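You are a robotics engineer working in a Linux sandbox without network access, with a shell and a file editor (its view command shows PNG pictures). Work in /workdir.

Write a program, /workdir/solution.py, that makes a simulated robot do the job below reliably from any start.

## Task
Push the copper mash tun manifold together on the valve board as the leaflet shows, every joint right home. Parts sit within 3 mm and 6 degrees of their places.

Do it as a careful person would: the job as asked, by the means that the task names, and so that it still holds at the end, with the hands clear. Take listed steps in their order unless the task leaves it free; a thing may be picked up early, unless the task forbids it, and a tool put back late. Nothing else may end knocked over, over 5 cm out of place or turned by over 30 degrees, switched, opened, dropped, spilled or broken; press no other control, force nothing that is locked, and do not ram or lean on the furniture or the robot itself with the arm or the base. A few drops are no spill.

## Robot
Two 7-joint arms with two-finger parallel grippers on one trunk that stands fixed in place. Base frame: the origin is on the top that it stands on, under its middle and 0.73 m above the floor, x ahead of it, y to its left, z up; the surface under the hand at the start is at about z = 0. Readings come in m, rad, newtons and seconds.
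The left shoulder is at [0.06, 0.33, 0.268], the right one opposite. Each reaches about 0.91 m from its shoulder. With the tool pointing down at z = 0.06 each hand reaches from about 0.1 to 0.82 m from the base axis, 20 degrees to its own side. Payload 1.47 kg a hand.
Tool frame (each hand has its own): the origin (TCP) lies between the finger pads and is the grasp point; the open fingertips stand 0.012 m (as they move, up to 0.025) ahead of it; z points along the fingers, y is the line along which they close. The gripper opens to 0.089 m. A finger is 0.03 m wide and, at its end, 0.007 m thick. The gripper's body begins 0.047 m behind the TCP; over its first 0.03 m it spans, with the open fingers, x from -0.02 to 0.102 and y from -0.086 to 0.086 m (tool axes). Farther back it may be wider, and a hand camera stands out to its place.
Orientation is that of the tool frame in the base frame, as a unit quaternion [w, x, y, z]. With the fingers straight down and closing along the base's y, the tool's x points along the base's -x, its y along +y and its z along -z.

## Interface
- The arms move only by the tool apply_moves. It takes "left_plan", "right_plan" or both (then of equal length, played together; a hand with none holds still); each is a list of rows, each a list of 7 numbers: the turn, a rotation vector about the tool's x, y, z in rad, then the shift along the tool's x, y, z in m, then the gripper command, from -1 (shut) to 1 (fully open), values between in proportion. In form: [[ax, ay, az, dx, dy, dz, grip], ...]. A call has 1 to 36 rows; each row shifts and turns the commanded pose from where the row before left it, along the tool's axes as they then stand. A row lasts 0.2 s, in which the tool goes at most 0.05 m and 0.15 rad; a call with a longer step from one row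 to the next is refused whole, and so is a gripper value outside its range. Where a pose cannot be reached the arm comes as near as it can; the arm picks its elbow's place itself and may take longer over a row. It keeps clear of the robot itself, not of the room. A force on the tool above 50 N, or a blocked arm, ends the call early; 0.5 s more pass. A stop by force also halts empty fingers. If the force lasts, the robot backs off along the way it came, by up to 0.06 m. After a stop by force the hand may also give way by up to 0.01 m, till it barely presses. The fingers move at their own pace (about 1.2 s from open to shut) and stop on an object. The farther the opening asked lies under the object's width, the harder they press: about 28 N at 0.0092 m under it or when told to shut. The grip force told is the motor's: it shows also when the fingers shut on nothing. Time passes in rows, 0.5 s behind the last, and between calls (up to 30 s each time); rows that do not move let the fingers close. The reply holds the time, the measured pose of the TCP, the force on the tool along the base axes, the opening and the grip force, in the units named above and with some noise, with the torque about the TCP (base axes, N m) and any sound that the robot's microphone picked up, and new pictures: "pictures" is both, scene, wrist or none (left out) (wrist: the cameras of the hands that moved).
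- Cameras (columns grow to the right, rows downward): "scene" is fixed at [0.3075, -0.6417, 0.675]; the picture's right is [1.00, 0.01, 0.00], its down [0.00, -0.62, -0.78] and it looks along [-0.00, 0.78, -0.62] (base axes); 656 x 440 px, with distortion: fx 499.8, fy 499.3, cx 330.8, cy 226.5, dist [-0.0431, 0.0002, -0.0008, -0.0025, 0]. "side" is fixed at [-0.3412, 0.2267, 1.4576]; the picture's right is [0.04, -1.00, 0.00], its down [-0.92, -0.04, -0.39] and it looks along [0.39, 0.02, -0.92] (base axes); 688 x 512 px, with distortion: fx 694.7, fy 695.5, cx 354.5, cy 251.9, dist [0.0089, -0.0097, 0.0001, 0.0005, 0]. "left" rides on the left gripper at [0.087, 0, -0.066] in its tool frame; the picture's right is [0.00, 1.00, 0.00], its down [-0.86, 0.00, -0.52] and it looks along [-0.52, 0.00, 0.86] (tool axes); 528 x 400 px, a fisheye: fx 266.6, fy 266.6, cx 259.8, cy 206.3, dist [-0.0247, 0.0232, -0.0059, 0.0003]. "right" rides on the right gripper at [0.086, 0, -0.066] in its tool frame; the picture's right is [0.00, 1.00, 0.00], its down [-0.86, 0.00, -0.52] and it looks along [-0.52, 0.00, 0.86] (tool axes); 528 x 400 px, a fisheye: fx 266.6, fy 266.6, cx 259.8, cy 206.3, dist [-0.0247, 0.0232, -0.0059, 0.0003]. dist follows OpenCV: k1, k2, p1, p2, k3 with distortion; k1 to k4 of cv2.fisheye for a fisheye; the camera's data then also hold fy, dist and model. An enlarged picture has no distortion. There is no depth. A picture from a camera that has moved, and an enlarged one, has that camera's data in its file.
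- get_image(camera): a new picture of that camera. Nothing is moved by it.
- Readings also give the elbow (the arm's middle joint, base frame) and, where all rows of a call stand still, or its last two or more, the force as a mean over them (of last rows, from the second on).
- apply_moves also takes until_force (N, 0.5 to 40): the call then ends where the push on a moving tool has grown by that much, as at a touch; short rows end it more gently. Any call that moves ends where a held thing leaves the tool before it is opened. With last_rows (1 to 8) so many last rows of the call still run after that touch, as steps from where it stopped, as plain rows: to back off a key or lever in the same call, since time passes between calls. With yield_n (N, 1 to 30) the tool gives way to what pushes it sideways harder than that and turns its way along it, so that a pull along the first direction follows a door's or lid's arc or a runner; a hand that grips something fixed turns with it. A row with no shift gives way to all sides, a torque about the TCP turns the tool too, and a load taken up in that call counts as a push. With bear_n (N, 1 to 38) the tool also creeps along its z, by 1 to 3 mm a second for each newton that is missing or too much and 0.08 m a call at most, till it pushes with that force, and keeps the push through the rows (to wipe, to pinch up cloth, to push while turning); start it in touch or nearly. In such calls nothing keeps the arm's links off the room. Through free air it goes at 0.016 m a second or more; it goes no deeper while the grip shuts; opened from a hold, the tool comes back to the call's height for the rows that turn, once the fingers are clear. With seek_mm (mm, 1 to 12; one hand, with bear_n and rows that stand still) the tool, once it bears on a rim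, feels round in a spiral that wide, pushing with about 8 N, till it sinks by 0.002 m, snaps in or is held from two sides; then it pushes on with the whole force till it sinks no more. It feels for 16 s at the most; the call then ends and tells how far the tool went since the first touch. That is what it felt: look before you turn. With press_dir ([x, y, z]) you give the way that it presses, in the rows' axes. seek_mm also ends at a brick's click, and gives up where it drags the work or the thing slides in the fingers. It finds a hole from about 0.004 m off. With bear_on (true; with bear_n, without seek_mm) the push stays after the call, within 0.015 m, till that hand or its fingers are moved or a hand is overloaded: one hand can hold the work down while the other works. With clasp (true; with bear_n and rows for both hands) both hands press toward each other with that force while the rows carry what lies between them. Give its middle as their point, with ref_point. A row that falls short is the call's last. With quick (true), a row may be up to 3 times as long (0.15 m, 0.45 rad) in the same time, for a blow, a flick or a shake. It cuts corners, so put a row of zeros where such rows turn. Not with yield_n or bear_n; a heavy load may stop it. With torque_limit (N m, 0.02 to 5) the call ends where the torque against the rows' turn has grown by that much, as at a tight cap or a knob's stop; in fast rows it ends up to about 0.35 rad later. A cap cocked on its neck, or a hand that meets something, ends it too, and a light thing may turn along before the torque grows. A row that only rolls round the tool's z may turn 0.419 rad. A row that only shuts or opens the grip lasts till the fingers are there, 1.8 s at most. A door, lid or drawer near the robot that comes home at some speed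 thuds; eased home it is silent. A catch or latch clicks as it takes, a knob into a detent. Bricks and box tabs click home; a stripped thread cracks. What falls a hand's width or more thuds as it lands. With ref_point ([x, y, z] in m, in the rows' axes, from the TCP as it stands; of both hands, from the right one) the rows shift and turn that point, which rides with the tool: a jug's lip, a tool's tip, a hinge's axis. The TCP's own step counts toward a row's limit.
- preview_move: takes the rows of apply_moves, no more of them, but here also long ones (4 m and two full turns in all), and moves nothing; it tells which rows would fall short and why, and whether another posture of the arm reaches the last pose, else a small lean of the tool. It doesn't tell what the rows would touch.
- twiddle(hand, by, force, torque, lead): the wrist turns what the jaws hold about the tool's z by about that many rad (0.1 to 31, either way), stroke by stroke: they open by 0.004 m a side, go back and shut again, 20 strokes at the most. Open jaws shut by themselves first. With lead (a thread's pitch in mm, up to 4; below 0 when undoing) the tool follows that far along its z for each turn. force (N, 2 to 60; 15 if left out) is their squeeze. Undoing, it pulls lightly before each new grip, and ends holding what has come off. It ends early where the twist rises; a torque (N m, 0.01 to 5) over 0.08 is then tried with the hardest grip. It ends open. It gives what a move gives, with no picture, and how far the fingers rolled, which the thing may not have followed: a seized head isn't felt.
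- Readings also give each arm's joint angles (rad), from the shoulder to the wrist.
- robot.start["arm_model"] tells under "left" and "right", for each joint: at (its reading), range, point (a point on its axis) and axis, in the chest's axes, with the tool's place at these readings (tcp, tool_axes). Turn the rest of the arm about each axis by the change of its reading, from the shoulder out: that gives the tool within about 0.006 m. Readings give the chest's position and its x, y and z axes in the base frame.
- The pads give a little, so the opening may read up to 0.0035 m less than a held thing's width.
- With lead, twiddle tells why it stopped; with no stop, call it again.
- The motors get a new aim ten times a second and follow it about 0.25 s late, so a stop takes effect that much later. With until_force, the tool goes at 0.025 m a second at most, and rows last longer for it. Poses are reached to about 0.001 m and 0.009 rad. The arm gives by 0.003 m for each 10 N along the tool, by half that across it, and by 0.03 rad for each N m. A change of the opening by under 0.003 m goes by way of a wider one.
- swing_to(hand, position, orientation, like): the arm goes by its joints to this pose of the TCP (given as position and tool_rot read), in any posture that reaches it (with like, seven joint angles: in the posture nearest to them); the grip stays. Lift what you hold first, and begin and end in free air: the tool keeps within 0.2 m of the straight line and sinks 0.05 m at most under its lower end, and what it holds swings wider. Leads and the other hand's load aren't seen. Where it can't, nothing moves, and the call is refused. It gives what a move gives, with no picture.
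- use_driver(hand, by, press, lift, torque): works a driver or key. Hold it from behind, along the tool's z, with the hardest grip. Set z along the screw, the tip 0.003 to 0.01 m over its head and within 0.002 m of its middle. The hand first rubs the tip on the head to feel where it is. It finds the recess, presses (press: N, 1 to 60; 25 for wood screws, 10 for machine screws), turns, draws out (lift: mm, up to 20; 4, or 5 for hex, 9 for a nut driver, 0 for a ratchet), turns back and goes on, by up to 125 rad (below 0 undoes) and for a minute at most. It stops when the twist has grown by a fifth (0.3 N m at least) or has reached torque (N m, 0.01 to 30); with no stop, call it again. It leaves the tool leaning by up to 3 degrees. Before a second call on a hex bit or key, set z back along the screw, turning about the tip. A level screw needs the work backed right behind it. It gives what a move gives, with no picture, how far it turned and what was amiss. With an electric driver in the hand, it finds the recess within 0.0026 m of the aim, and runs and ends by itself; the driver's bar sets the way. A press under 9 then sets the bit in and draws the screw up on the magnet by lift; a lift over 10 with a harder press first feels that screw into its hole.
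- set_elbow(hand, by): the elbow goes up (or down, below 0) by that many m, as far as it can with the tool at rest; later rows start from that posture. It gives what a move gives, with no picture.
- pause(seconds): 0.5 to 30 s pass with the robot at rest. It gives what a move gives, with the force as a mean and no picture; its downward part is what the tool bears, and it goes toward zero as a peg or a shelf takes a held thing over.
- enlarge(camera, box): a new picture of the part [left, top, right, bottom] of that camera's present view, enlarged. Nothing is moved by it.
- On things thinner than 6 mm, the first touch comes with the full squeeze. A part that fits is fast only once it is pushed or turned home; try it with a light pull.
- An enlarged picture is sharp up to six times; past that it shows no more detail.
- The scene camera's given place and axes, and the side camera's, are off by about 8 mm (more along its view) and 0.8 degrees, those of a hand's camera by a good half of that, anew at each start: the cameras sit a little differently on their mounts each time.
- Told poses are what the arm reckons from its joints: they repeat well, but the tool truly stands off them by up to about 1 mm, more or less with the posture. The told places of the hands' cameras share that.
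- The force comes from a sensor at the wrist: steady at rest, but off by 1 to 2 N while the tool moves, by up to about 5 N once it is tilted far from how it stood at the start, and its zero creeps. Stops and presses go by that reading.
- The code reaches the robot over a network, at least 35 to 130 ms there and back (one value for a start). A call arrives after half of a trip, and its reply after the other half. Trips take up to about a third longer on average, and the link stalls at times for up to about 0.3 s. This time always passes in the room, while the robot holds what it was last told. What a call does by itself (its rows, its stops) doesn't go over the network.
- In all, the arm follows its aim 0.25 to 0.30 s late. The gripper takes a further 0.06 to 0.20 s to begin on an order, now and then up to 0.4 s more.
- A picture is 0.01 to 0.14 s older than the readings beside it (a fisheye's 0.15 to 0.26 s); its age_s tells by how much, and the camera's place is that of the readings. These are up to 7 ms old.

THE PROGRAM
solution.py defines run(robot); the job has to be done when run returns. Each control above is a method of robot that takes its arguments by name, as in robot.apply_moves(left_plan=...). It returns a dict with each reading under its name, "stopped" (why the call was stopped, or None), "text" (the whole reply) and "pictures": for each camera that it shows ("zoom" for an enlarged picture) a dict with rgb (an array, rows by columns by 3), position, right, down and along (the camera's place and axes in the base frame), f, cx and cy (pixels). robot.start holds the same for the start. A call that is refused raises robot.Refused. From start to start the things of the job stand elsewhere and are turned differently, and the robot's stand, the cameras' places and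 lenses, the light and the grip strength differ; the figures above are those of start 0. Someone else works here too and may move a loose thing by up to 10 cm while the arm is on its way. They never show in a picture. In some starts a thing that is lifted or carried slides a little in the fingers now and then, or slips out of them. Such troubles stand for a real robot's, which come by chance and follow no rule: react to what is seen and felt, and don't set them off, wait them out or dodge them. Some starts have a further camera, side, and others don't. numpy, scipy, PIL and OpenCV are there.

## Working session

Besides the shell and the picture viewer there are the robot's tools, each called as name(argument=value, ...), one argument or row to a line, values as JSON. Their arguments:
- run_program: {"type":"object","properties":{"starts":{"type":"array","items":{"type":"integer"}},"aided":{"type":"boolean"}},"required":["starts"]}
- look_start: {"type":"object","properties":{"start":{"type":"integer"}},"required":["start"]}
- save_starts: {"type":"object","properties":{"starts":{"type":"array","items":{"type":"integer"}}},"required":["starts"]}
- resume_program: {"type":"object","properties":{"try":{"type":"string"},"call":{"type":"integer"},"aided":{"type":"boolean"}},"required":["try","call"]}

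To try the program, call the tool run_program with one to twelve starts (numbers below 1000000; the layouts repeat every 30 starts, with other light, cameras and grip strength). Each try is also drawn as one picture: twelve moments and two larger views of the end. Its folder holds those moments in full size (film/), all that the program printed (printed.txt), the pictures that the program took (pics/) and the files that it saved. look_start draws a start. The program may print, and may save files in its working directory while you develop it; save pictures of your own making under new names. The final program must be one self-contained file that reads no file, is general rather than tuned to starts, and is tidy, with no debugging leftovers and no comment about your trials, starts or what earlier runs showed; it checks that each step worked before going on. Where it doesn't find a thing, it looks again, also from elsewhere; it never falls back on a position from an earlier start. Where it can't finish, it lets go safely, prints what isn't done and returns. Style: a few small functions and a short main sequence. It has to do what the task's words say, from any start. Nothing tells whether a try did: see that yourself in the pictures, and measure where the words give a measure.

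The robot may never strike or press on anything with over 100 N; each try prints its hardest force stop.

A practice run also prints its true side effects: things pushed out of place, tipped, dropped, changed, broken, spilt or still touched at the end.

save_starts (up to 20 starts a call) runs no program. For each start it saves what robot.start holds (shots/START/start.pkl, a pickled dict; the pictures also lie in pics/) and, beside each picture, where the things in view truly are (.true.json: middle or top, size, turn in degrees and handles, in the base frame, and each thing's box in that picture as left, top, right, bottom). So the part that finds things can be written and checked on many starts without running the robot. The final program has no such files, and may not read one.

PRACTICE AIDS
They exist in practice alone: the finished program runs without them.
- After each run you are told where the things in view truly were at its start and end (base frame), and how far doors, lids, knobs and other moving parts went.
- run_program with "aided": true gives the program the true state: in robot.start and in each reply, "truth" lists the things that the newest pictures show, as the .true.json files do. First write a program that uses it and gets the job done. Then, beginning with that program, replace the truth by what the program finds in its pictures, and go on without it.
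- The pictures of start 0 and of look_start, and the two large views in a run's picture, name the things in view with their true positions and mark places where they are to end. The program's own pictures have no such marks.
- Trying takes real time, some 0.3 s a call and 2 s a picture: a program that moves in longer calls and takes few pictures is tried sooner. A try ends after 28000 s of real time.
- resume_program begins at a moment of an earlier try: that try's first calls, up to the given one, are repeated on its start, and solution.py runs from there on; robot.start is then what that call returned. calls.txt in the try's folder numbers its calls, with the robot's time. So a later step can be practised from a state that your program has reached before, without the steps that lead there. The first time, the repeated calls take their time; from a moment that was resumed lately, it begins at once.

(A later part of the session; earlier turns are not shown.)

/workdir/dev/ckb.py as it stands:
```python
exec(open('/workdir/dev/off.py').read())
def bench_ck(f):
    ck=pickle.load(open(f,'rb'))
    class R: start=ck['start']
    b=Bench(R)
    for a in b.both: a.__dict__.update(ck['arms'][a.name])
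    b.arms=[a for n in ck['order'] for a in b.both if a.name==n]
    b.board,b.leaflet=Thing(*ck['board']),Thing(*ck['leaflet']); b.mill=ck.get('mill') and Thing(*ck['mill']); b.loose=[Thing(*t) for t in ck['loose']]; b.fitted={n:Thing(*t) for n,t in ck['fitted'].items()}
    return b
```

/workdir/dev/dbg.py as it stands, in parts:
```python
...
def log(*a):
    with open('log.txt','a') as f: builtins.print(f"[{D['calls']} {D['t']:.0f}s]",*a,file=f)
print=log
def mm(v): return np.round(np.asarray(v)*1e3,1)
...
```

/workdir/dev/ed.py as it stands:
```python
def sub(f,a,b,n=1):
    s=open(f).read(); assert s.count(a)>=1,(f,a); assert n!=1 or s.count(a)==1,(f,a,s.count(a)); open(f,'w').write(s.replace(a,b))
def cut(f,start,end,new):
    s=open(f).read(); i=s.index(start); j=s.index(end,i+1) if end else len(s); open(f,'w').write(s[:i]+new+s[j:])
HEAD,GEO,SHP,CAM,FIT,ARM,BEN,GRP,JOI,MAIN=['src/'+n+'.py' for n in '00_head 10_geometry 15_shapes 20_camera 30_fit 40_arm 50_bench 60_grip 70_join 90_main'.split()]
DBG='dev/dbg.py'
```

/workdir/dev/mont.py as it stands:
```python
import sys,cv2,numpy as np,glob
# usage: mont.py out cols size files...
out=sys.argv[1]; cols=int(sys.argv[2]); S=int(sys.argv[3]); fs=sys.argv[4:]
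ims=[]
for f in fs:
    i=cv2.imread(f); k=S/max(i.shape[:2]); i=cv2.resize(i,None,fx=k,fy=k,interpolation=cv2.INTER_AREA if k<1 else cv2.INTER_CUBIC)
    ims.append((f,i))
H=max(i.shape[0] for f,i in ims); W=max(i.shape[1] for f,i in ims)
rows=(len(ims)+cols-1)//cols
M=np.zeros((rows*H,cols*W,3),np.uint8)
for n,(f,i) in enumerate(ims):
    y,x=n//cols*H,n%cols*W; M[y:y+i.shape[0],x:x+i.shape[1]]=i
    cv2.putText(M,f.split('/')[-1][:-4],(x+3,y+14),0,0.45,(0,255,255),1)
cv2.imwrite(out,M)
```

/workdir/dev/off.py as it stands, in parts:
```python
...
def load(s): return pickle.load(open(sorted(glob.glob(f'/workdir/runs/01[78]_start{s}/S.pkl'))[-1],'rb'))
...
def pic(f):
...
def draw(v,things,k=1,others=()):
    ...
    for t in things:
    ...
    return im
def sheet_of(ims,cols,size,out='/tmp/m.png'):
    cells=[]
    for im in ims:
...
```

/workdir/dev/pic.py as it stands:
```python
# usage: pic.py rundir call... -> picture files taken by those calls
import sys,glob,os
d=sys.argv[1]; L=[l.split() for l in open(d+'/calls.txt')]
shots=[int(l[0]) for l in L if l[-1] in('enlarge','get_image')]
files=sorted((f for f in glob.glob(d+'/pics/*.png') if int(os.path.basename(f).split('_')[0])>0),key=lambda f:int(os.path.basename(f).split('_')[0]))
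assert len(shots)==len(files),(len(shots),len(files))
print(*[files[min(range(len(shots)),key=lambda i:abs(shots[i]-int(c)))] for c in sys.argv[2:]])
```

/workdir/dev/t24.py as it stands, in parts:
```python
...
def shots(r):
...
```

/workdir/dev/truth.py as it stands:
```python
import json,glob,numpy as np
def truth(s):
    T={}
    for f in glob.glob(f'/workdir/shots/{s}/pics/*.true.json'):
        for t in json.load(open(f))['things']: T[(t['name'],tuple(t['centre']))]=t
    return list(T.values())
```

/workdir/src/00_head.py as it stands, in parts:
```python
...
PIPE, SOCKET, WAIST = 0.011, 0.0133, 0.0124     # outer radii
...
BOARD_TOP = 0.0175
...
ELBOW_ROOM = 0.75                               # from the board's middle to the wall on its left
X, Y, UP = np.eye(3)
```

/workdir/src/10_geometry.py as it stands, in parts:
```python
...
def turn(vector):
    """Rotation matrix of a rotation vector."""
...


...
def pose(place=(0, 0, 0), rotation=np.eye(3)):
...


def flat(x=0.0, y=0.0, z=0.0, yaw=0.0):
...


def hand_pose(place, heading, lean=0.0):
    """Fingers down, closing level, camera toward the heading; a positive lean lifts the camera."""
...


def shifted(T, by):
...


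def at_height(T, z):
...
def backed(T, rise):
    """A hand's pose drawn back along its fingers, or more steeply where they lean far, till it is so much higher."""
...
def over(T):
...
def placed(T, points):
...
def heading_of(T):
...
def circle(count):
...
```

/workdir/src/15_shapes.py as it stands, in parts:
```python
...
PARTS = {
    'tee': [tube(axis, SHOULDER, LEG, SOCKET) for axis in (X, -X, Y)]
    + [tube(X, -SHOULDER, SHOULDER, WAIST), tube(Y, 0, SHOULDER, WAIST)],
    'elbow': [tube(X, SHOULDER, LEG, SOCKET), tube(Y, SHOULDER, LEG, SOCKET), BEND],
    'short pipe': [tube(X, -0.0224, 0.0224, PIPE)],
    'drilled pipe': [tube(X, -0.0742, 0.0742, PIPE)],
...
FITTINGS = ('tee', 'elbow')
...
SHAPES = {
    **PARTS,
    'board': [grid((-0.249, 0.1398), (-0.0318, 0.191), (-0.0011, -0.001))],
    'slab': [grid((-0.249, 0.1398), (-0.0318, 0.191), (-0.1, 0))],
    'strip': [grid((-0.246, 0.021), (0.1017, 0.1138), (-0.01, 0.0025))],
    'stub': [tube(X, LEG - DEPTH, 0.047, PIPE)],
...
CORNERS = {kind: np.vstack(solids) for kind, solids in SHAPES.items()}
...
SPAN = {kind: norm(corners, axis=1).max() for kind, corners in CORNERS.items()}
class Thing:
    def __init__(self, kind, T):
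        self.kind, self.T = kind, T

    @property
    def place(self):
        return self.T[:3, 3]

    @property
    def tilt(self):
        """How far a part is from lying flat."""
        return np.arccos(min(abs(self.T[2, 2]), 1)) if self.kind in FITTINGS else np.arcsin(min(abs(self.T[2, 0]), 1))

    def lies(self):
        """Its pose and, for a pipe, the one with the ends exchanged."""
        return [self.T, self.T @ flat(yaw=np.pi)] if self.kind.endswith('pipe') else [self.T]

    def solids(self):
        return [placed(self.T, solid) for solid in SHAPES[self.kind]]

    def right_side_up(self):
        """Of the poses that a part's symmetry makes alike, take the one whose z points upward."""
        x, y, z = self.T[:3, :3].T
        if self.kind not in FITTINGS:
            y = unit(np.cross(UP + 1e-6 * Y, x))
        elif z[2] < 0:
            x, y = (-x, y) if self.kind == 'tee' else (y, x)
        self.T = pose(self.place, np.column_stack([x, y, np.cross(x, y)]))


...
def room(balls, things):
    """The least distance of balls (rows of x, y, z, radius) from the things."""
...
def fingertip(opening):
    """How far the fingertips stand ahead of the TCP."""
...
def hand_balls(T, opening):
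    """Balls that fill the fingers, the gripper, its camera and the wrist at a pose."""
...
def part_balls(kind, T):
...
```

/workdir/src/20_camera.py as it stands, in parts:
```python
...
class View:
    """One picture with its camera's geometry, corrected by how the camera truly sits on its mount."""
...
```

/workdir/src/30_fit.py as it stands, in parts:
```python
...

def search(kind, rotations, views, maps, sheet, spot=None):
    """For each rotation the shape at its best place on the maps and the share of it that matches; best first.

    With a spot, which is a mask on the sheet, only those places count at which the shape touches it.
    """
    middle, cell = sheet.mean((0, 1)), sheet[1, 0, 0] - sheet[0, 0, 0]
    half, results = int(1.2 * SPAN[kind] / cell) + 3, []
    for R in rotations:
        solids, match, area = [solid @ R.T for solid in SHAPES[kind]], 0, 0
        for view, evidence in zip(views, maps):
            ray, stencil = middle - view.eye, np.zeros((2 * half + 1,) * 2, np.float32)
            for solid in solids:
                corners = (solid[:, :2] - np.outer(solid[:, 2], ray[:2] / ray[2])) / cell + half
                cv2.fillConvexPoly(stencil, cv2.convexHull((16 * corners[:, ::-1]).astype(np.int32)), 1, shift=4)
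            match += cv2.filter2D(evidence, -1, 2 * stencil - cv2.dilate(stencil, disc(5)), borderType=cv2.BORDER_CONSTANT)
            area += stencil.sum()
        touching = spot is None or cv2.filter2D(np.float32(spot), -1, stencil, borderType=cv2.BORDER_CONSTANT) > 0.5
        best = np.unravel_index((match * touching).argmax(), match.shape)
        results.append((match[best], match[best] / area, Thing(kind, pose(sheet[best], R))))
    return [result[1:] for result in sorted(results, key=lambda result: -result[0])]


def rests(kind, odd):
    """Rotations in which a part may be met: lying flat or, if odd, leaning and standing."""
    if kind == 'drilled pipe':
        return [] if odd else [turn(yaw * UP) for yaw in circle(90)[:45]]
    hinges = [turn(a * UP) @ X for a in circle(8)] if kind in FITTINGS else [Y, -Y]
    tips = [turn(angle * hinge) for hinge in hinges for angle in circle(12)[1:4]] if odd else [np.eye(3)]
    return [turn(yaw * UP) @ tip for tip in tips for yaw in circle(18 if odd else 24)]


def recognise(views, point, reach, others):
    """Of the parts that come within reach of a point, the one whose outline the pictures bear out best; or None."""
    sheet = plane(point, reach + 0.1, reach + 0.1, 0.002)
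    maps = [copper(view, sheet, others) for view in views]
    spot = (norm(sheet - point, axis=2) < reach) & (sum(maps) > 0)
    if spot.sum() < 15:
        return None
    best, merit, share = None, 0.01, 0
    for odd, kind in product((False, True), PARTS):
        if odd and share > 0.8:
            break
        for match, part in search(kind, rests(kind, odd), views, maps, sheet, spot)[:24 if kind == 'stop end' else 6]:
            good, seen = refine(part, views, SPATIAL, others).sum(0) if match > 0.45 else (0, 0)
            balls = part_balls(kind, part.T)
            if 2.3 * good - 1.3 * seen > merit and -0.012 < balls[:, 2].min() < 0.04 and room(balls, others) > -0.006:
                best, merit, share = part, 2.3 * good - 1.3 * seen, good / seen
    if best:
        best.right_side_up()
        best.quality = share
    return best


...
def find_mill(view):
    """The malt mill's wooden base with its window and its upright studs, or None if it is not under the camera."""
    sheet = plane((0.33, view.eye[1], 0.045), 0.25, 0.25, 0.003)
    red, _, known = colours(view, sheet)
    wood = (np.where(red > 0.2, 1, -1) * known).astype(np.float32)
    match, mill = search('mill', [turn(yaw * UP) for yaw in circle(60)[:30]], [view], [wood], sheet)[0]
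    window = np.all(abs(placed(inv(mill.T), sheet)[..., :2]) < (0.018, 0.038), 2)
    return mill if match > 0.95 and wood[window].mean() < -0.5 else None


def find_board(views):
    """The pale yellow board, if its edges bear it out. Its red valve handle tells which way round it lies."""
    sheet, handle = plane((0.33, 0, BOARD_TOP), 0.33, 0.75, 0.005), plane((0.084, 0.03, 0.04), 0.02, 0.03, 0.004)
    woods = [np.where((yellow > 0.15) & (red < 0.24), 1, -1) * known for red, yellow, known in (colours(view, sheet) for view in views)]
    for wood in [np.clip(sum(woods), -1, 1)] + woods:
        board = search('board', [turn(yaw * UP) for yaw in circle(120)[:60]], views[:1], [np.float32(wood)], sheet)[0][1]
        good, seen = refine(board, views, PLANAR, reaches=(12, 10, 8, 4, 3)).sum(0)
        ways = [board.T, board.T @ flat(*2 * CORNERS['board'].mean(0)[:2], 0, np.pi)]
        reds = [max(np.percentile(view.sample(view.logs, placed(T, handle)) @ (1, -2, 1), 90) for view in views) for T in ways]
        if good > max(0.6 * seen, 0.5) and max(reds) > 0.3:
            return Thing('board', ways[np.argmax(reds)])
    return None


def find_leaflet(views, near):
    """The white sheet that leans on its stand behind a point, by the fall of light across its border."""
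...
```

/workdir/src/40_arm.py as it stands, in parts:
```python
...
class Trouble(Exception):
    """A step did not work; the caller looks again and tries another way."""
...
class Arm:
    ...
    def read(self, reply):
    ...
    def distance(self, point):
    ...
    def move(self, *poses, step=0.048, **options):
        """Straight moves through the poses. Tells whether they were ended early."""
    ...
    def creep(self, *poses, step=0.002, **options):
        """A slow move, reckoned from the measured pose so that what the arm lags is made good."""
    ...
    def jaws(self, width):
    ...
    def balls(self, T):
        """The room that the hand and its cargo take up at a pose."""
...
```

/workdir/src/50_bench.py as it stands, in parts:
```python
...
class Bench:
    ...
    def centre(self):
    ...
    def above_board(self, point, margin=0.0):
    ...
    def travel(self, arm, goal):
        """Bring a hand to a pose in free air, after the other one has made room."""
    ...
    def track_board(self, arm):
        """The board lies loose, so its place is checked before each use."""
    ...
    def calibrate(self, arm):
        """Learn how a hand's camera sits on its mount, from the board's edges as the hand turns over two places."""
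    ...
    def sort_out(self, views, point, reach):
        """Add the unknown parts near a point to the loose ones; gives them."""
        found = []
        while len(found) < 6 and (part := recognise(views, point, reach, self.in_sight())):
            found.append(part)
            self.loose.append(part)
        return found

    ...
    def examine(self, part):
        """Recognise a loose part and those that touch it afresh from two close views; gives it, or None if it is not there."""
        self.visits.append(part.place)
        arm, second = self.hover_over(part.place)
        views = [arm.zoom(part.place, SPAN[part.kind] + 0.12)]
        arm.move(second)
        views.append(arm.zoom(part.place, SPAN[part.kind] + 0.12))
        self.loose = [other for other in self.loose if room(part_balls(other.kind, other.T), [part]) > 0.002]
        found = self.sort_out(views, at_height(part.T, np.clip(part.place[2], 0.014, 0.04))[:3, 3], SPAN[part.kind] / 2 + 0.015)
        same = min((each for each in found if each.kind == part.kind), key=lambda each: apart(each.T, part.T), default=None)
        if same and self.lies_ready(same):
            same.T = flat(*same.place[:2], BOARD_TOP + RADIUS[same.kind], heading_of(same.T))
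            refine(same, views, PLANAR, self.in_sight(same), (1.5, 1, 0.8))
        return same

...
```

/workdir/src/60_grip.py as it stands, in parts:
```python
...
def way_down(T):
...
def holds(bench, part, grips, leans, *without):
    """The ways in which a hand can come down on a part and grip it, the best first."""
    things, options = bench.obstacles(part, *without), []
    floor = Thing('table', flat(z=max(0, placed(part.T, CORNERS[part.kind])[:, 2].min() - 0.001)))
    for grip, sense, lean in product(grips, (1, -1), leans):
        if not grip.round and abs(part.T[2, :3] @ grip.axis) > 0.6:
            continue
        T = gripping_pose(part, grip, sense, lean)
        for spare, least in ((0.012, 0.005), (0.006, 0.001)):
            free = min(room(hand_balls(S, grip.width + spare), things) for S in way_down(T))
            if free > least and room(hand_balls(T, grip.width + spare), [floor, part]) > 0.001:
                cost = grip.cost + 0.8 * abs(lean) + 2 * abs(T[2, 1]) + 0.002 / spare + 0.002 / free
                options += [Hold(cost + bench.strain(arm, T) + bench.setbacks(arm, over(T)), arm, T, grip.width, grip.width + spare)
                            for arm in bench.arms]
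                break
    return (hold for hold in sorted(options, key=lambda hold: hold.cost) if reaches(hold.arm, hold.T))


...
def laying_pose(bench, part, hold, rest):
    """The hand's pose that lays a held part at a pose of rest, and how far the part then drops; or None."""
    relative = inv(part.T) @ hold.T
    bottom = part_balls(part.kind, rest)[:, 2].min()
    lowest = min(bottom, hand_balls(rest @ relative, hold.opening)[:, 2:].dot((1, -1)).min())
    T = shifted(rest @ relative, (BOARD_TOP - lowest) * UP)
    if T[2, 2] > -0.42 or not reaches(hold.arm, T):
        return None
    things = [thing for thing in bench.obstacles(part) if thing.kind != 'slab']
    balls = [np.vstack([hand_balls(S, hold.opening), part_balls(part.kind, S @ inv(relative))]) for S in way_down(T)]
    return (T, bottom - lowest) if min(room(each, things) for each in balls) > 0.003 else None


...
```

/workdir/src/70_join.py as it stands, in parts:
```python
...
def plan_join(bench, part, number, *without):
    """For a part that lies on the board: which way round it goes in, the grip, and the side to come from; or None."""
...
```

```bash
cd /workdir && ls runs/033_start3/dbg/*.pkl | tr '\n' ' '; grep -nE "ttilt (90|8[0-9])" runs/033_start3/log.txt | grep -i "tee" | cut -c1-200 | head -30; cat dev/t29.py
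```

```text
runs/033_start3/dbg/0145_rec.pkl runs/033_start3/dbg/0243_rec.pkl runs/033_start3/dbg/0549_rec0.pkl runs/033_start3/dbg/0593_rec.pkl runs/033_start3/dbg/0593_rec0.pkl runs/033_start3/dbg/0665_rec.pkl runs/033_start3/dbg/0665_rec0.pkl runs/033_start3/dbg/0704_rec0.pkl runs/033_start3/dbg/0743_rec0.pkl runs/033_start3/dbg/0782_rec.pkl runs/033_start3/dbg/0782_rec0.pkl runs/033_start3/dbg/1180_rec.pkl runs/033_start3/dbg/1180_rec0.pkl runs/033_start3/dbg/1204_rec0.pkl runs/033_start3/dbg/1336_rec0.pkl runs/033_start3/dbg/1379_rec0.pkl runs/033_start3/dbg/1436_rec0.pkl runs/033_start3/dbg/1460_rec0.pkl 33:[138 204s]   recognise1 3.5s elbow [0.3813 0.0734 0.0051] yaw -144 tilt 68.1 q 0.71 | copper tee err [  4.3  -2.2 -34.5] dyaw 35.6 ttilt 90
35:[145 213s]   recognise2 5.8s stop end [0.3614 0.0662 0.0446] yaw -159 tilt 3.3 q 0.64 | copper tee err [-10.6  -1.8  -3.4] dyaw 21.5 ttilt 90
36:[145 213s]   recognise2 5.5s stop end [0.3801 0.0695 0.0255] yaw 102 tilt 87.6 q 0.68 | copper tee err [  8.1   1.5 -22.5] dyaw -77.5 ttilt 90
38:[152 235s]   confirmed True stop end 74/114 0.0s | copper tee err [-13.   -4.7  -3.4] dyaw 17.4 ttilt 90
143:[527 762s]   recognise1 3.4s tee [0.306  0.1724 0.0227] yaw 100 tilt 89.5 q 0.68 | copper tee err [ -1.8  -0.3 -24.8] dyaw -176.4 ttilt 90
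151:[553 802s]   recognise1 3.6s stop end [0.3084 0.1748 0.0095] yaw 120 tilt 64.2 q 0.66 | copper tee err [  0.4  10.8 -38.5] dyaw -156.1 ttilt 90
152:[553 802s]   recognise1 3.9s stop end [0.3089 0.1507 0.0236] yaw -89 tilt 3.1 q 0.78 | copper tee err [  0.9 -13.3 -24.4] dyaw -4.6 ttilt 90
164:[571 844s]   recognise1 3.5s tee [0.3062 0.1727 0.0226] yaw 109 tilt 88.8 q 0.78 | copper tee err [ -1.7   0.  -24.8] dyaw -167.0 ttilt 90
170:[593 874s]   recognise2 5.4s stop end [0.307  0.1721 0.0238] yaw -172 tilt 88.3 q 0.60 | copper tee err [ -1.    8.1 -24.2] dyaw -87.7 ttilt 90
171:[593 874s]   recognise2 5.4s stop end [0.2999 0.1533 0.0355] yaw -88 tilt 0.3 q 0.61 | copper tee err [ -8.1 -10.7 -12.5] dyaw -4.0 ttilt 90
184:[610 920s]   recognise1 2.9s elbow [0.3047 0.1726 0.02  ] yaw -89 tilt 89.3 q 0.83 | copper tee err [ -3.1   0.6 -18.6] dyaw -5.3 ttilt 90
203:[643 978s]   recognise1 4.9s tee [0.3074 0.1712 0.0428] yaw -137 tilt 88.9 q 0.77 | copper tee err [-0.2 -1.6 -5.4] dyaw -53.2 ttilt 90
210:[665 1022s]   recognise2 5.3s stop end [0.3055 0.1514 0.0446] yaw -90 tilt 4.1 q 0.66 | copper tee err [ -2.5 -12.6  -3.4] dyaw -5.9 ttilt 90
211:[665 1022s]   recognise2 5.2s stop end [0.3075 0.1719 0.0255] yaw -176 tilt 87.1 q 0.71 | copper tee err [ -0.5   7.9 -22.5] dyaw -92.2 ttilt 90
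224:[682 1066s]   recognise1 3.6s tee [0.3062 0.1725 0.0223] yaw 108 tilt 88.8 q 0.75 | copper tee err [ -1.6  -0.2 -25.1] dyaw -167.7 ttilt 90
242:[721 1130s]   recognise1 1.8s tee [0.3058 0.1725 0.0217] yaw 108 tilt 88.9 q 0.81 | copper tee err [ -2.   -0.2 -25.7] dyaw -168.1 ttilt 90
260:[760 1195s]   recognise1 1.9s tee [0.3063 0.1724 0.0222] yaw 110 tilt 88.8 q 0.81 | copper tee err [ -1.5  -0.3 -25.2] dyaw -166.4 ttilt 90
266:[782 1224s]   recognise2 5.8s stop end [0.3069 0.172  0.0236] yaw -159 tilt 87.2 q 0.58 | copper tee err [ -1.1   8.  -24.4] dyaw -75.3 ttilt 90
267:[782 1224s]   recognise2 5.5s stop end [0.3013 0.1528 0.0381] yaw -89 tilt 0.1 q 0.62 | copper tee err [ -6.7 -11.2  -9.9] dyaw -5.0 ttilt 90
281:[799 1274s]   recognise1 2.8s elbow [0.3055 0.1729 0.02  ] yaw 94 tilt 89.9 q 0.80 | copper tee err [ -2.2   0.9 -18.6] dyaw 178.4 ttilt 90
300:[832 1337s]   recognise1 5.8s elbow [0.3089 0.1693 0.0383] yaw 110 tilt 89.1 q 0.71 | copper tee err [  1.   -3.  -18.9] dyaw -166.1 ttilt 90
318:[861 1416s]   recognise1 4.5s stop end [0.2847 0.1583 0.0116] yaw -121 tilt 3.5 q 0.62 | copper tee err [-23.3  -5.7 -36.4] dyaw -36.6 ttilt 90
319:[861 1416s]   recognise1 4.4s stop end [0.3052 0.1705 0.0194] yaw -143 tilt 30.5 q 0.71 | copper tee err [ -2.8   6.5 -28.6] dyaw -58.6 ttilt 90
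320:[861 1416s]   recognise1 0.7s stop end [0.3028 0.1472 0.031 ] yaw -89 tilt 1.9 q 0.87 | copper tee err [ -5.2 -16.8 -17. ] dyaw -4.8 ttilt 90
338:[900 1497s]   recognise1 3.5s elbow [0.3056 0.1725 0.0197] yaw 94 tilt 89.9 q 0.82 | copper tee err [ -2.    0.4 -18.9] dyaw 177.7 ttilt 90
357:[933 1561s]   recognise1 5.9s tee [0.3075 0.1708 0.0424] yaw -133 tilt 88.9 q 0.76 | copper tee err [-0.1 -1.9 -5.7] dyaw -48.9 ttilt 90
364:[955 1609s]   recognise2 3.4s tee [0.307  0.1721 0.0473] yaw -132 tilt 89.9 q 0.91 | copper tee err [-0.9 -0.7 -0.7] dyaw -48.3 ttilt 90
366:[962 1619s]   confirmed True tee 227/244 0.0s | copper tee err [-1.1 -0.7 -0.7] dyaw -48.7 ttilt 90
exec(open('/workdir/dev/t24.py').read().split("if __name__")[0])
for r in sys.argv[1:]:
    S=shots(r); cks=sorted(int(f.split('/')[-1][:-4]) for f in glob.glob(r+'/ck/*.pkl'))
    for l in open(r+'/log.txt'):
        m=re.match(r'\[(\d+) .*recognise2 .*s stop end \[(.*?)\] yaw (\S+) tilt (\S+) q .* err \[(.*?)\] dyaw (\S+)',l)
        if not m or abs(float(m[6]))<5: continue
        c=int(m[1]); p=np.array(m[2].split(),float); ks=sorted(S); i=int(np.argmin(abs(np.array(ks)-c)))
        ck=pickle.load(open(f'{r}/ck/{max(k for k in cks if k<c)}.pkl','rb'))
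        views=[View(pic(S[k]),ck['arms']['left']['mount']) for k in ks[i-1:i+1]]
        t=time.time(); q=recognise(views,p,0.023,[Thing(*o) for o in ck['fitted'].values()])
        print(c,'true yaw',round(float(m[3])-float(m[6])),f'{time.time()-t:.1f}s',q and (q.kind,q.place,round(np.degrees(heading_of(q.T))),round(q.quality,2)))
```

```bash
cd /workdir && rm -rf src_bak5 && cp -r src src_bak5 && python3 - <<'E'
exec(open('dev/ed.py').read())
sub(FIT,'''def search(kind, rotations, views, maps, sheet, spot=None):
    """For each rotation the shape at its best place on the maps and the share of it that matches; best first.
''','''def search(kind, stances, views, maps, sheet, spot=None):
    """For each stance the shape at its best place on the maps and the share of it that matches; best first.
''')
sub(FIT,'''    half, results = int(1.2 * SPAN[kind] / cell) + 3, []
    for R in rotations:
        solids, match, area = [solid @ R.T for solid in SHAPES[kind]], 0, 0
''','''    half, results = int(1.5 * SPAN[kind] / cell) + 3, []
    for T in stances:
        solids, match, area = Thing(kind, T).solids(), 0, 0
''')
sub(FIT,"Thing(kind, pose(sheet[best], R))","Thing(kind, shifted(T, sheet[best]))")
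cut(FIT,'def rests(kind, odd):','def recognise(','''def rests(kind, odd):
    """Stances in which a part may be met: lying flat or, if odd, leaning and standing; all on the same ground."""
    if kind == 'drilled pipe':
        return [] if odd else [flat(yaw=yaw) for yaw in circle(90)[:45]]
    hinges = [turn(a * UP) @ X for a in circle(8)] if kind in FITTINGS else [Y, -Y]
    tips = [turn(angle * hinge) for hinge in hinges for angle in circle(12)[1:4]] if odd else [np.eye(3)]
    return [flat(z=-min(CORNERS[kind] @ tip[2]) - SOCKET, yaw=yaw) @ pose(rotation=tip)
            for tip in tips for yaw in circle(18 if odd else 24)]


''')
sub(FIT,"[turn(yaw * UP) for yaw in circle(60)[:30]]","[flat(yaw=yaw) for yaw in circle(60)[:30]]")
sub(FIT,"[turn(yaw * UP) for yaw in circle(120)[:60]]","[flat(yaw=yaw) for yaw in circle(120)[:60]]")
E
cat > dev/t31.py <<'E'
exec(open('/workdir/dev/off.py').read())
def load_rec(f):
    vs,point,reach,others=pickle.load(open(f,'rb')); views=[]
    for d in vs:
        v=View.__new__(View); v.__dict__.update(d); views.append(v)
    return views,point,reach,[Thing(*o) for o in others]
def show(p): return p and f"{p.kind} {p.place.round(4)} yaw {np.degrees(heading_of(p.T)):.0f} tilt {np.degrees(p.tilt):.1f} q {p.quality:.2f}"
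if __name__=='__main__':
  ims=[]
  for f in sys.argv[2:]:
    views,point,reach,others=load_rec(f)
    if float(sys.argv[1]): point=np.r_[point[:2],float(sys.argv[1])]
    others=[o for o in others if not(o.kind in PARTS and norm((o.place-point)[:2])<0.04)]
    t=time.time(); p=recognise(views,point,reach,others); print(f,point,reach,f'{time.time()-t:.1f}s',show(p))
    ims.append(draw(views[0],[p] if p else []))
  sheet_of(ims,5,320)
E
python3 dev/t31.py 0.0308 runs/033_start3/dbg/{0145,0593,0665,0782,1180}_rec.pkl
```

```text
runs/033_start3/dbg/0145_rec.pkl [0.3619 0.0618 0.0308] 0.023371529131521483 3.4s tee [0.3801 0.0702 0.0469] yaw 46 tilt 90.0 q 0.91
runs/033_start3/dbg/0593_rec.pkl [0.3062 0.1727 0.0308] 0.03177445975284783 3.8s tee [0.3067 0.1721 0.047 ] yaw -164 tilt 89.9 q 0.89
runs/033_start3/dbg/0665_rec.pkl [0.3074 0.1712 0.0308] 0.03177445975284783 4.0s tee [0.3069 0.172  0.0472] yaw 136 tilt 89.9 q 0.90
runs/033_start3/dbg/0782_rec.pkl [0.3063 0.1724 0.0308] 0.03177445975284783 3.8s tee [0.3069 0.1719 0.0473] yaw -165 tilt 89.9 q 0.89
runs/033_start3/dbg/1180_rec.pkl [0.4664 0.3023 0.0308] 0.052505466268264675 1.6s drilled pipe [0.4618 0.3011 0.0199] yaw 174 tilt 0.6 q 0.96
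```

```bash
cd /workdir && python3 - <<'E'
exec(open('dev/ed.py').read())
sub(BEN,'''        """Add the unknown parts near a point to the loose ones; gives them."""
        found = []
''','''        """Add the unknown parts near a point to the loose ones; gives them."""
        found, ground = [], BOARD_TOP * self.above_board(point)
        point = np.r_[point[:2], np.clip(point[2], ground + SOCKET, 0.04)]
''')
sub(BEN,'''        found = self.sort_out(views, at_height(part.T, np.clip(part.place[2], 0.014, 0.04))[:3, 3], SPAN[part.kind] / 2 + 0.015)
''','''        found = self.sort_out(views, np.r_[part.place[:2], part.bottom + SOCKET], SPAN[part.kind] / 2 + 0.015)
''')
sub(SHP,'''    @property
    def tilt(self):''','''    @property
    def bottom(self):
        return placed(self.T, CORNERS[self.kind])[:, 2].min()

    @property
    def tilt(self):''')
sub(FIT,'''            balls = part_balls(kind, part.T)
            if 2.3 * good - 1.3 * seen > merit and -0.012 < balls[:, 2].min() < 0.04 and room(balls, others) > -0.006:
''','''            if 2.3 * good - 1.3 * seen > merit and -0.012 < part.bottom < 0.04 and room(part_balls(kind, part.T), others) > -0.006:
''')
sub(GRP,"max(0, placed(part.T, CORNERS[part.kind])[:, 2].min() - 0.001)","max(0, part.bottom - 0.001)")
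sub(GRP,"    bottom = part_balls(part.kind, rest)[:, 2].min()\n","    bottom = Thing(part.kind, rest).bottom\n")
E
cat > dev/t32.py <<'E'
exec(open('/workdir/dev/t24.py').read().split("if __name__")[0])
exec(open('/workdir/dev/ckb.py').read().split('\n',1)[1])
r='runs/033_start3'; S=shots(r); cks=sorted(int(f.split('/')[-1][:-4]) for f in glob.glob(r+'/ck/*.pkl'))
ims=[]
for c,p in ((138,(0.38,0.07)),(527,(0.306,0.17)),(553,(0.306,0.17)),(571,(0.306,0.17)),(610,(0.306,0.17)),(643,(0.306,0.17)),(832,(0.306,0.17)),(861,(0.306,0.17)),(900,(0.306,0.17)),(933,(0.306,0.17))):
    b=bench_ck(f'{r}/ck/{max(k for k in cks if k<c)}.pkl'); ks=sorted(S); i=int(np.argmin(abs(np.array(ks)-c)))
    b.loose=[]
    v=View(pic(S[ks[i]]),b.both[0].mount); t=time.time()
    F=b.sort_out([v],np.r_[p,0.017],0.03); print(c,f'{time.time()-t:.1f}',[(q.kind,q.place,round(np.degrees(q.tilt)),round(q.quality,2)) for q in F]); ims.append(draw(v,F))
sheet_of(ims,5,300)
E
python3 dev/t32.py
```

```text
138 5.2 [('stop end', array([0.3612, 0.0627, 0.0366]), 1, np.float64(0.84)), ('tee', array([0.38  , 0.0694, 0.0448]), 90, np.float64(0.79))]
527 2.4 [('tee', array([0.3069, 0.172 , 0.0404]), 90, np.float64(0.8))]
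553 2.4 [('tee', array([0.3074, 0.1721, 0.0433]), 90, np.float64(0.86))]
571 4.9 [('tee', array([0.3067, 0.1721, 0.04  ]), 89, np.float64(0.8))]
610 4.8 [('tee', array([0.3064, 0.1719, 0.0394]), 90, np.float64(0.79))]
643 4.6 [('tee', array([0.307 , 0.1717, 0.0448]), 88, np.float64(0.77))]
832 4.6 [('tee', array([0.3068, 0.1716, 0.0459]), 88, np.float64(0.77))]
861 10.2 [('stop end', array([0.2885, 0.1615, 0.0199]), 59, np.float64(0.74)), ('stop end', array([0.3102, 0.1729, 0.0289]), 61, np.float64(0.74)), ('stop end', array([0.3063, 0.1507, 0.0432]), 1, np.float64(0.91))]
900 2.4 [('tee', array([0.3069, 0.1718, 0.0393]), 89, np.float64(0.81))]
933 5.1 [('tee', array([0.3069, 0.1714, 0.045 ]), 88, np.float64(0.76))]
```

```bash
cd /workdir && for s in 3 4 7 10; do echo "== $s"; grep -B7 "a finger landed" runs/033_start$s/log.txt | cut -c1-190; done
```

```text
== 3
[1730 2648s]   carried 0.1s 
[1731 2651s]   stop: stopped in row 9 (left hand): FORCE
[1733 2653s] FETCHED stop end [0.0467 0.1559 0.0134]
[1738 2656s]   recognise2 1.2s stop end [0.2662 0.1514 0.0307] yaw 0 tilt 0.8 q 0.97 | stop end err [ 0.2  0.4 -0.3] dyaw -0.9 ttilt 0
[1745 2665s]   confirmed True stop end 121/126 0.0s | stop end err [ 0.4 -0.3 -0.3] dyaw -1.2 ttilt 0
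[1748 2669s]   stop: stopped in row 7 (left hand): FORCE
[1748 2669s]     creep miss [ 0.5 -0.2 -5.1] F [ 0.3 -0.7  0.2]
[1748 2669s] With 13 parts fitted: a finger landed on something.
== 4
[778 1077s] JOINED 9 left 1 1.34 0:[0.1 -1.3] 2:[-0.5 -0.9]T[0.4 -0.1] 4:[-0.7 -1.5]T[0.2 -0.9] 6:[1. 0.]T[0.2 0.6] 7:[0.6 -0.3]T[0.4 1. ] 8:[-0.1 -1.1]T[0.4 0.1] 9:[-0. -1.1]T[0.4 0.3]
[784 1084s]   recognise2 1.3s drilled pipe [0.2013 0.4618 0.0095] yaw 84 tilt 1.0 q 0.94 | drilled pipe err [-0.7 -0.2 -1.5] dyaw 0.1 ttilt 11
[784 1084s]   recognise2 5.6s [0.2   0.462 0.014]
[784 1084s]   plan 1.3s left cost 0.50 w 0.022 z [-0.03 -0.29 -0.96] lay z [-0.28 -0.   -0.96]
[789 1100s]   confirmed True drilled pipe 302/366 0.0s | drilled pipe err [-0.1 -0.5 -1.5] dyaw -0.4 ttilt 11
[792 1104s]   stop: stopped in row 7 (left hand): FORCE
[792 1104s]     creep miss [-0.2 -0.5 -8. ] F [ 1.8  0.9 -1.7]
[792 1104s] With 10 parts fitted: a finger landed on something.
--
[799 1112s]   recognise1 0.6s stop end [0.2642 0.5617 0.0138] yaw -129 tilt 0.7 q 0.88 | stop end err [-0.8 -0.3 -0.2] dyaw 0.6 ttilt 0
[805 1124s]   recognise2 1.3s drilled pipe [0.2022 0.4616 0.0099] yaw 84 tilt 0.2 q 0.90 | drilled pipe err [ 0.2 -0.4 -1.1] dyaw -0.2 ttilt 11
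[805 1124s]   recognise2 5.1s [0.202 0.463 0.014]
[805 1124s]   plan 1.2s left cost 0.50 w 0.022 z [-0.03 -0.29 -0.96] lay z [-0.29 -0.   -0.96]
[810 1138s]   confirmed True drilled pipe 328/366 0.0s | drilled pipe err [ 0.3 -1.8 -1.1] dyaw -0.2 ttilt 11
[813 1142s]   stop: stopped in row 7 (left hand): FORCE
[813 1142s]     creep miss [-0.2  0.6 -6.5] F [-1.1 -1.2 -1.2]
[813 1142s] With 10 parts fitted: a finger landed on something.
--
[1069 1474s]   carried 0.1s 
[1070 1476s]   stop: stopped in row 10 (left hand): FORCE
[1072 1479s] FETCHED stop end [0.0467 0.1567 0.0128]
[1078 1483s]   recognise2 0.9s stop end [0.2653 0.1463 0.0311] yaw -0 tilt 1.0 q 0.91 | stop end err [0.3 0.3 0.1] dyaw -0.5 ttilt 0
[1085 1492s]   confirmed True stop end 117/126 0.0s | stop end err [ 0.4 -0.1 -0.3] dyaw -0.4 ttilt 0
[1088 1496s]   stop: stopped in row 7 (left hand): FORCE
[1088 1496s]     creep miss [ 0.5  1.  -4.9] F [-0.6  0.4  0.1]
[1088 1496s] With 12 parts fitted: a finger landed on something.
== 7
[950 1285s]   carried 0.0s posture differs [ 0.71 -0.35  0.    2.94 -0.01  0.55 -2.44] [ 0.45 -0.36  0.3   2.93  0.19  0.55 -2.57]
[951 1288s]   stop: stopped in row 10 (left hand): FORCE
[953 1290s] FETCHED stop end [0.0462 0.1547 0.0136]
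[958 1293s]   recognise2 1.0s stop end [0.2671 0.1545 0.0302] yaw -0 tilt 1.8 q 0.95 | stop end err [ 0.1  1.5 -0.8] dyaw -0.3 ttilt 0
[965 1302s]   confirmed True stop end 120/127 0.0s | stop end err [ 0.5  1.1 -0.3] dyaw -0.2 ttilt 0
[968 1306s]   stop: stopped in row 6 (left hand): FORCE
[968 1306s]     creep miss [ 0.6  0.5 -4.2] F [0.  0.2 0.6]
[968 1306s] With 12 parts fitted: a finger landed on something.
== 10
[974 1304s]   stop: stopped in row 10 (left hand): FORCE
[976 1307s] FETCHED stop end [0.0468 0.1546 0.0132]
[976 1307s]   posture differs left [ 0.85 -0.76  0.    2.88 -0.    1.01 -2.29] [ 0.59 -0.83  0.31  2.9   0.23  1.03 -2.46]
[981 1310s]   recognise2 0.9s stop end [0.2223 0.1461 0.0298] yaw -0 tilt 1.5 q 0.94 | stop end err [ 1.3  0.1 -1.2] dyaw -0.3 ttilt 0
[988 1319s]   confirmed True stop end 121/126 0.0s | stop end err [ 1.3 -0.5 -0.3] dyaw -0.4 ttilt 0
[991 1324s]   stop: stopped in row 6 (left hand): FORCE
[991 1324s]     creep miss [ 0.4 -0.1 -6.3] F [ 0.5 -1.2 -1.2]
[991 1324s] With 12 parts fitted: a finger landed on something.
--
[1099 1448s]   carried 0.1s posture differs [ 0.6  -0.08  0.    2.65  0.32  1.02 -2.78] [-0.47 -0.15  1.08  2.64  0.46  1.06 -2.9 ]
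[1100 1450s]   stop: stopped in row 10 (left hand): FORCE
[1102 1453s] FETCHED stop end [0.047  0.1508 0.0126]
[1108 1458s]   recognise2 0.9s stop end [0.2271 0.1465 0.0303] yaw -1 tilt 1.2 q 0.95 | stop end err [ 0.1  0.5 -0.7] dyaw -0.7 ttilt 0
[1115 1467s]   confirmed True stop end 122/127 0.0s | stop end err [ 0.3 -0.2 -0.3] dyaw -0.6 ttilt 0
[1118 1471s]   stop: stopped in row 6 (left hand): FORCE
[1118 1471s]     creep miss [ 0.3  0.9 -4.8] F [ 0.6 -0.6 -1.3]
[1118 1471s] With 13 parts fitted: a finger landed on something.
```

```bash
cd /workdir && sed -n '1080,1092p' runs/033_start4/calls.txt; cat dev/e18.py | head -40; python3 dev/mont.py /tmp/m.png 3 500 $(python3 dev/pic.py runs/033_start4 1076 1081 1085); sed -n '/^\[1088/,/JOINED/p' runs/033_start4/log.txt | cut -c1-170
```

```text
1080 1489.8 s pause
1081 1489.8 s get_image
1082 1489.9 s preview_move
1083 1490.9 s apply_moves
1084 1492.0 s pause
1085 1492.0 s enlarge
1086 1493.2 s apply_moves
1087 1494.5 s apply_moves
1088 1496.5 s apply_moves
1089 1497.7 s apply_moves
1090 1501.0 s swing_to
1091 1502.1 s pause
1092 1502.1 s get_image

def assemble(bench):
    for k in range(5):
        cap=min(bench.loose,key=lambda p:norm(p.place[:2]-(0.059,0.254)))
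        if norm(cap.place[:2]-(0.059,0.254))>0.1: break
        try: bring_on(bench,cap,11)
        except Trouble as t:
            print('TROUBLE',t,bench.busy.now[:3,3],bench.busy.joints.round(2)); bench.busy.robot.get_image(camera='scene'); bench.busy.look()
            recover(bench)
    raise Trouble('experiment over')
[1088 1496s]   stop: stopped in row 7 (left hand): FORCE
[1088 1496s]     creep miss [ 0.5  1.  -4.9] F [-0.6  0.4  0.1]
[1088 1496s] With 12 parts fitted: a finger landed on something.
[1101 1515s]   recognise1 0.6s stop end [0.2636 0.1454 0.0226] yaw -0 tilt 4.0 q 0.92 | stop end err [-1.4 -0.6 -8.4] dyaw -0.1 ttilt 0
[1105 1518s]   confirmed True tee 156/186 0.3s | copper tee err [-0.4  0.4 -0.4] dyaw 179.2 ttilt 180
[1105 1518s]   measured 0 [ 0.1 -0.8] fault 0.8 left
[1109 1521s]   confirmed True tee 149/188 0.4s | copper tee err [-0.1  0.3 -0.4] dyaw 0.1 ttilt 0
[1109 1521s]   measured 2 [ 0.4 -0.8] fault 0.9 left
[1113 1524s]   confirmed True tee 145/190 0.3s | copper tee err [-0.5 -0.3 -0.4] dyaw 0.1 ttilt 0
[1113 1524s]   measured 4 [-0.6 -1.3] fault 1.5 left
[1117 1526s]   confirmed True elbow 137/161 0.2s | copper elbow err [-1.   0.2 -0.4] dyaw -2.6 ttilt 0
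[1117 1526s]   measured 6 [-0.7  0.6] fault 0.9 left
[1121 1530s]   confirmed True drilled pipe 254/290 0.4s | drilled pipe err [-0.2 -0.3  1. ] dyaw -0.0 ttilt 11
[1121 1530s]   measured 8 [-0.3 -0.1] fault 0.7 left
[1125 1534s]   confirmed True drilled pipe 256/293 0.3s | drilled pipe err [-0.2 -0.7  1. ] dyaw -180.0 ttilt 11
[1125 1534s]   measured 9 [-0.9  0. ] fault 1.3 left
[1129 1536s]   confirmed True drilled pipe 261/300 0.3s | drilled pipe err [-0.5 -0.4  1. ] dyaw -0.1 ttilt 11
[1129 1536s]   measured 10 [-1.  -0.4] fault 1.1 left
[1133 1540s]   confirmed True stop end 89/96 0.3s | stop end err [-0.5 -0.6  0. ] dyaw 0.0 ttilt 0
[1133 1540s]   measured 11 [-1.4 -1.6] fault 2.2 left
[1139 1545s]   recognise2 0.9s stop end [0.265  0.1461 0.0306] yaw 2 tilt 2.9 q 0.87 | stop end err [ 0.   0.1 -0.4] dyaw 1.9 ttilt 0
[1146 1552s]   confirmed True stop end 124/130 0.0s | stop end err [ 0.8 -0.1 -0.3] dyaw -0.3 ttilt 0
[1149 1557s]   stop: stopped in row 7 (left hand): FORCE
[1156 1565s]   carried 0.0s posture differs [ 1.14 -0.14  0.    2.75 -0.51  0.48  1.58] [ 0.81 -0.16  0.34  2.76 -0.4   0.46  1.5 ]
[1159 1567s]   confirmed True stop end 54/65 0.0s | stop end err [ 0.  -0.9  0.4] dyaw 0.4 ttilt 0
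[1159 1567s]   confirmed True drilled pipe 134/174 0.2s | drilled pipe err [ 0.2 -0.4  1. ] dyaw -0.4 ttilt 11
[1162 1575s]     creep miss [-0.2  0.3  0.4] F [-0.4  0.3 -0.6]
[1163 1577s]     creep miss [ 0.3 -0.8  0.4] F [-0.7  0.2 -0.2]
[1164 1578s]     creep miss [-0.2 -0.  -0.5] F [-0.9  0.3  0.4]
[1165 1579s]     creep miss [-0.1  0.1 -0.4] F [-0.8  0.3  0.2]
[1171 1584s]   confirmed True tee 158/197 0.5s | copper tee err [-0.1 -0.1 -0.4] dyaw -0.1 ttilt 0
[1171 1584s]   measured 2 [-0.6 -1.3] fault 1.4 left
[1175 1587s]   confirmed True stop end 92/103 0.3s | stop end err [-0.   0.2  0. ] dyaw 0.0 ttilt 0
[1175 1587s]   measured 12 [-0.5 -0.8] fault 0.9 left
[1175 1587s] JOINED 12 left 1 0.8 0:[0.1 -0.8] 2:[-0.6 -1.3]T[0.4 -0.1] 4:[-0.6 -1.3]T[0.2 -0.9] 6:[-0.7 0.6]T[-0.5 0.3] 9:[-0.9 0. ]T[0.4 0.3] 10:[-1. -0.4]T[-0.6 -0.5] 
```

View /tmp/m.png

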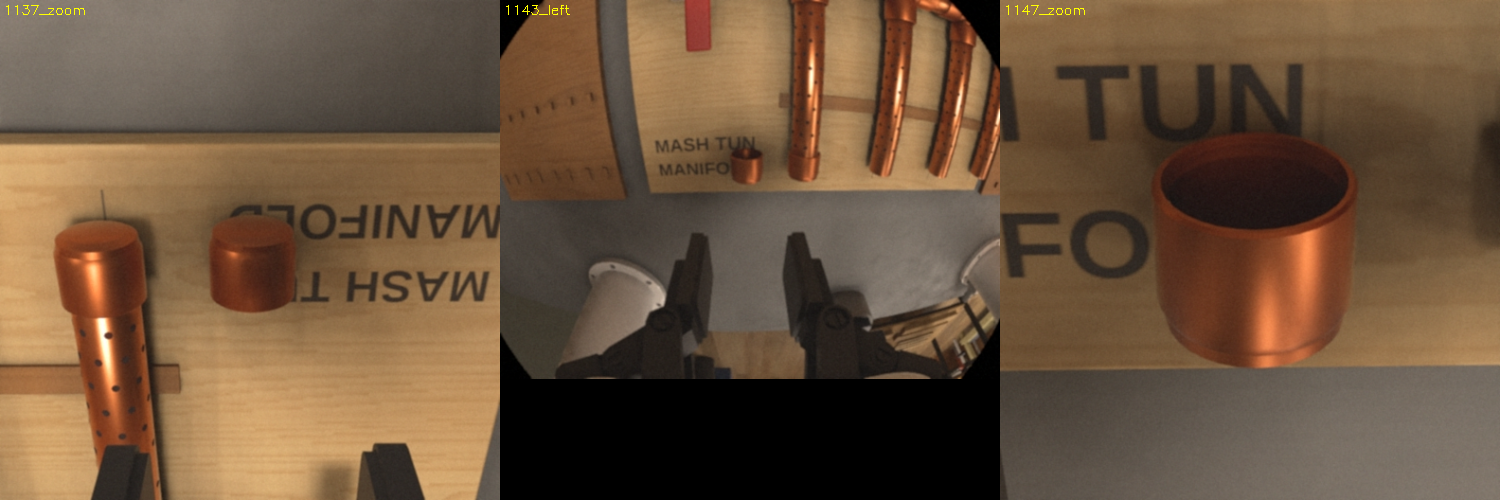

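```bash
cd /workdir && python3 - <<'E'
import re,glob
for r in sorted(glob.glob('runs/033_start*')):
    L=open(r+'/log.txt').read().split('\n'); last=None; out=[]
    for i,l in enumerate(L):
        m=re.search(r'FETCHED (.*?) \[(.*?)\]',l)
        if m:
            for j in range(i+1,min(i+8,len(L)-2)):
                if 'plan ' in L[j]: break
                if 'confirmed True '+m[1] in L[j]:
                    p=[round(float(x)*1e3) for x in m[2].split()]
                    if m[1]=='stop end' or 'FORCE' in L[j+1]: out.append(f"{m[1][:5]}{p[:2]}{'F' if 'FORCE' in L[j+1] else ''}{'!' if 'creep miss' in L[j+2] and 'FORCE' in L[j+1] else ''}")
                    break
    print(r[-7:],*out)
E
```

```text
_start1 stop [80, 115] stop [47, 156] stop [48, 156] stop [79, 154] stop [-190, 154]
start10 stop [49, 116] stop [47, 155]F! stop [47, 151]F! stop [-187, 157]
start16 stop [-35, 155] stop [-40, 156] stop [-112, 156] stop [119, 61]
_start2 stop [49, 115] stop [48, 155]F! stop [47, 154]F! stop [-187, 154]
_start3 stop [47, 155] stop [46, 117] stop [47, 156]F!
_start4 stop [47, 153] stop [47, 157]F! stop [47, 153] stop [-190, 156]
_start5 stop [79, 116] stop [79, 114] stop [-114, 155] stop [-187, 154]
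_start6 stop [47, 154] stop [48, 154] stop [80, 155] stop [47, 154]
_start7 stop [-30, 156] stop [46, 155]F! stop [47, 155] stop [-189, 155]
_start8
```

```bash
cd /workdir && cat > dev/t33.py <<'E'
exec(open('/workdir/dev/ckb.py').read())
b=bench_ck('runs/033_start4/ck/1072.pkl'); part=b.loose[-1]
j=plan_join(b,part,12); h=j.hold; print(j.cost,h.opening,h.width,(inv(b.board.T)@h.T).round(4)); print(inv(b.board.T)@b.fitted[11].T, inv(b.board.T)@part.T)
for S in way_down(h.T): print(room(hand_balls(S,h.opening),[b.fitted[11]]))
print({a.name:(a.gap,a.grip,a.width) for a in b.both})
E
python3 dev/t33.py; python3 - <<'E'
import cv2
i=cv2.imread('/workdir/runs/033_start4/pics/1143_left.png'); cv2.imwrite('/tmp/m.png',cv2.resize(i[220:400,120:400],None,fx=4,fy=4,interpolation=cv2.INTER_CUBIC)*2)
E
```

```text
0.49129090647292717 0.038599999999999995 0.0266 [[-0.0019 -1.     -0.      0.0467]
 [-1.      0.0019 -0.      0.1567]
 [ 0.      0.     -1.      0.0301]
 [ 0.      0.      0.      1.    ]]
[[ 0.0012  1.      0.     -0.0003]
 [-1.      0.0012 -0.      0.1573]
 [-0.     -0.      1.      0.0135]
 [ 0.      0.      0.      1.    ]] [[-0.0019  1.     -0.0022  0.0467]
 [-1.     -0.0019  0.0045  0.1567]
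 [ 0.0045  0.0022  1.      0.0128]
 [ 0.      0.      0.      1.    ]]
0.006286882044149551
0.008970378578245735
0.01749900195196244
0.03
0.03
0.03
{'left': (0.0353, -0.20674157303370788, 0.0266), 'right': (0.0496, 0.12359550561797761, 0.0441)}
```

View /tmp/m.png

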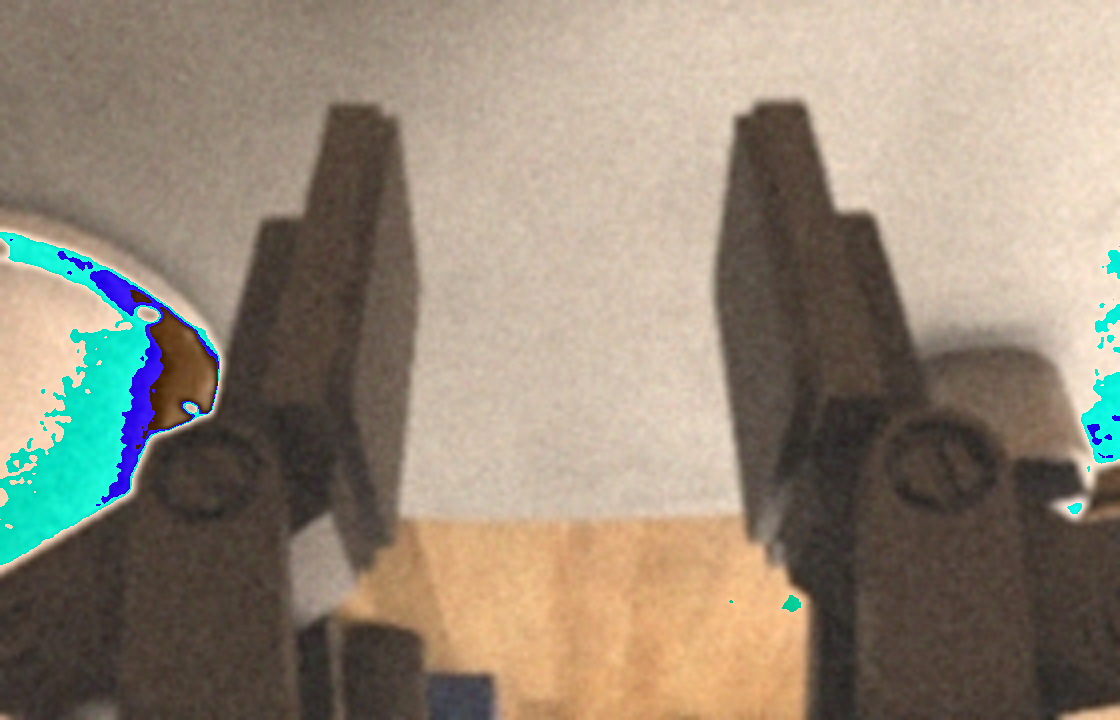

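```bash
cd /workdir && cat dev/mk.sh && cat > dev/e19.py <<'E'

def prepare(bench):
    bench.leaflet = find_leaflet(bench.find_board(), bench.centre())
    bench.arms = sorted(bench.arms, key=lambda arm: arm.distance(bench.centre()))
    for arm in bench.both:
        arm.wall = bench.centre()[1] + ELBOW_ROOM
    bench.calibrate(bench.arms[0])

def assemble(bench):
    arm=bench.arms[0]; op=0.0386
    for heading in (0,np.pi):
      for gap in (24,20,17,15,13,11,9):
        T=bench.board.T@hand_pose((0.018,PIPE+gap/1000+op/2,0.003+fingertip(op)),heading)
        try:
            if gap==24: bench.travel(arm,over(T)); bench.track_board(arm); arm.jaws(op)
            arm.move(backed(T,0.026)); arm.creep(backed(T,0.024),step=0.01)
            st=arm.creep(T,step=0.002,until_force=3)
            print('heading',round(heading,1),'gap',gap,'stopped',st,'tip z',mm((inv(bench.board.T)@arm.now)[2,3]-fingertip(op)),'y',mm((inv(T)@arm.now)[1,3]),'opening',arm.gap,arm.force)
            arm.creep(backed(T,0.026),step=0.01)
        except Trouble as t: print('T',t); break
    raise Trouble('experiment over')
E
sh dev/mk.sh dev/e19.py
```

```text
cd /workdir; cat src/[0-9]*.py $* dev/dbg.py > solution.py; python3 -m py_compile solution.py
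```

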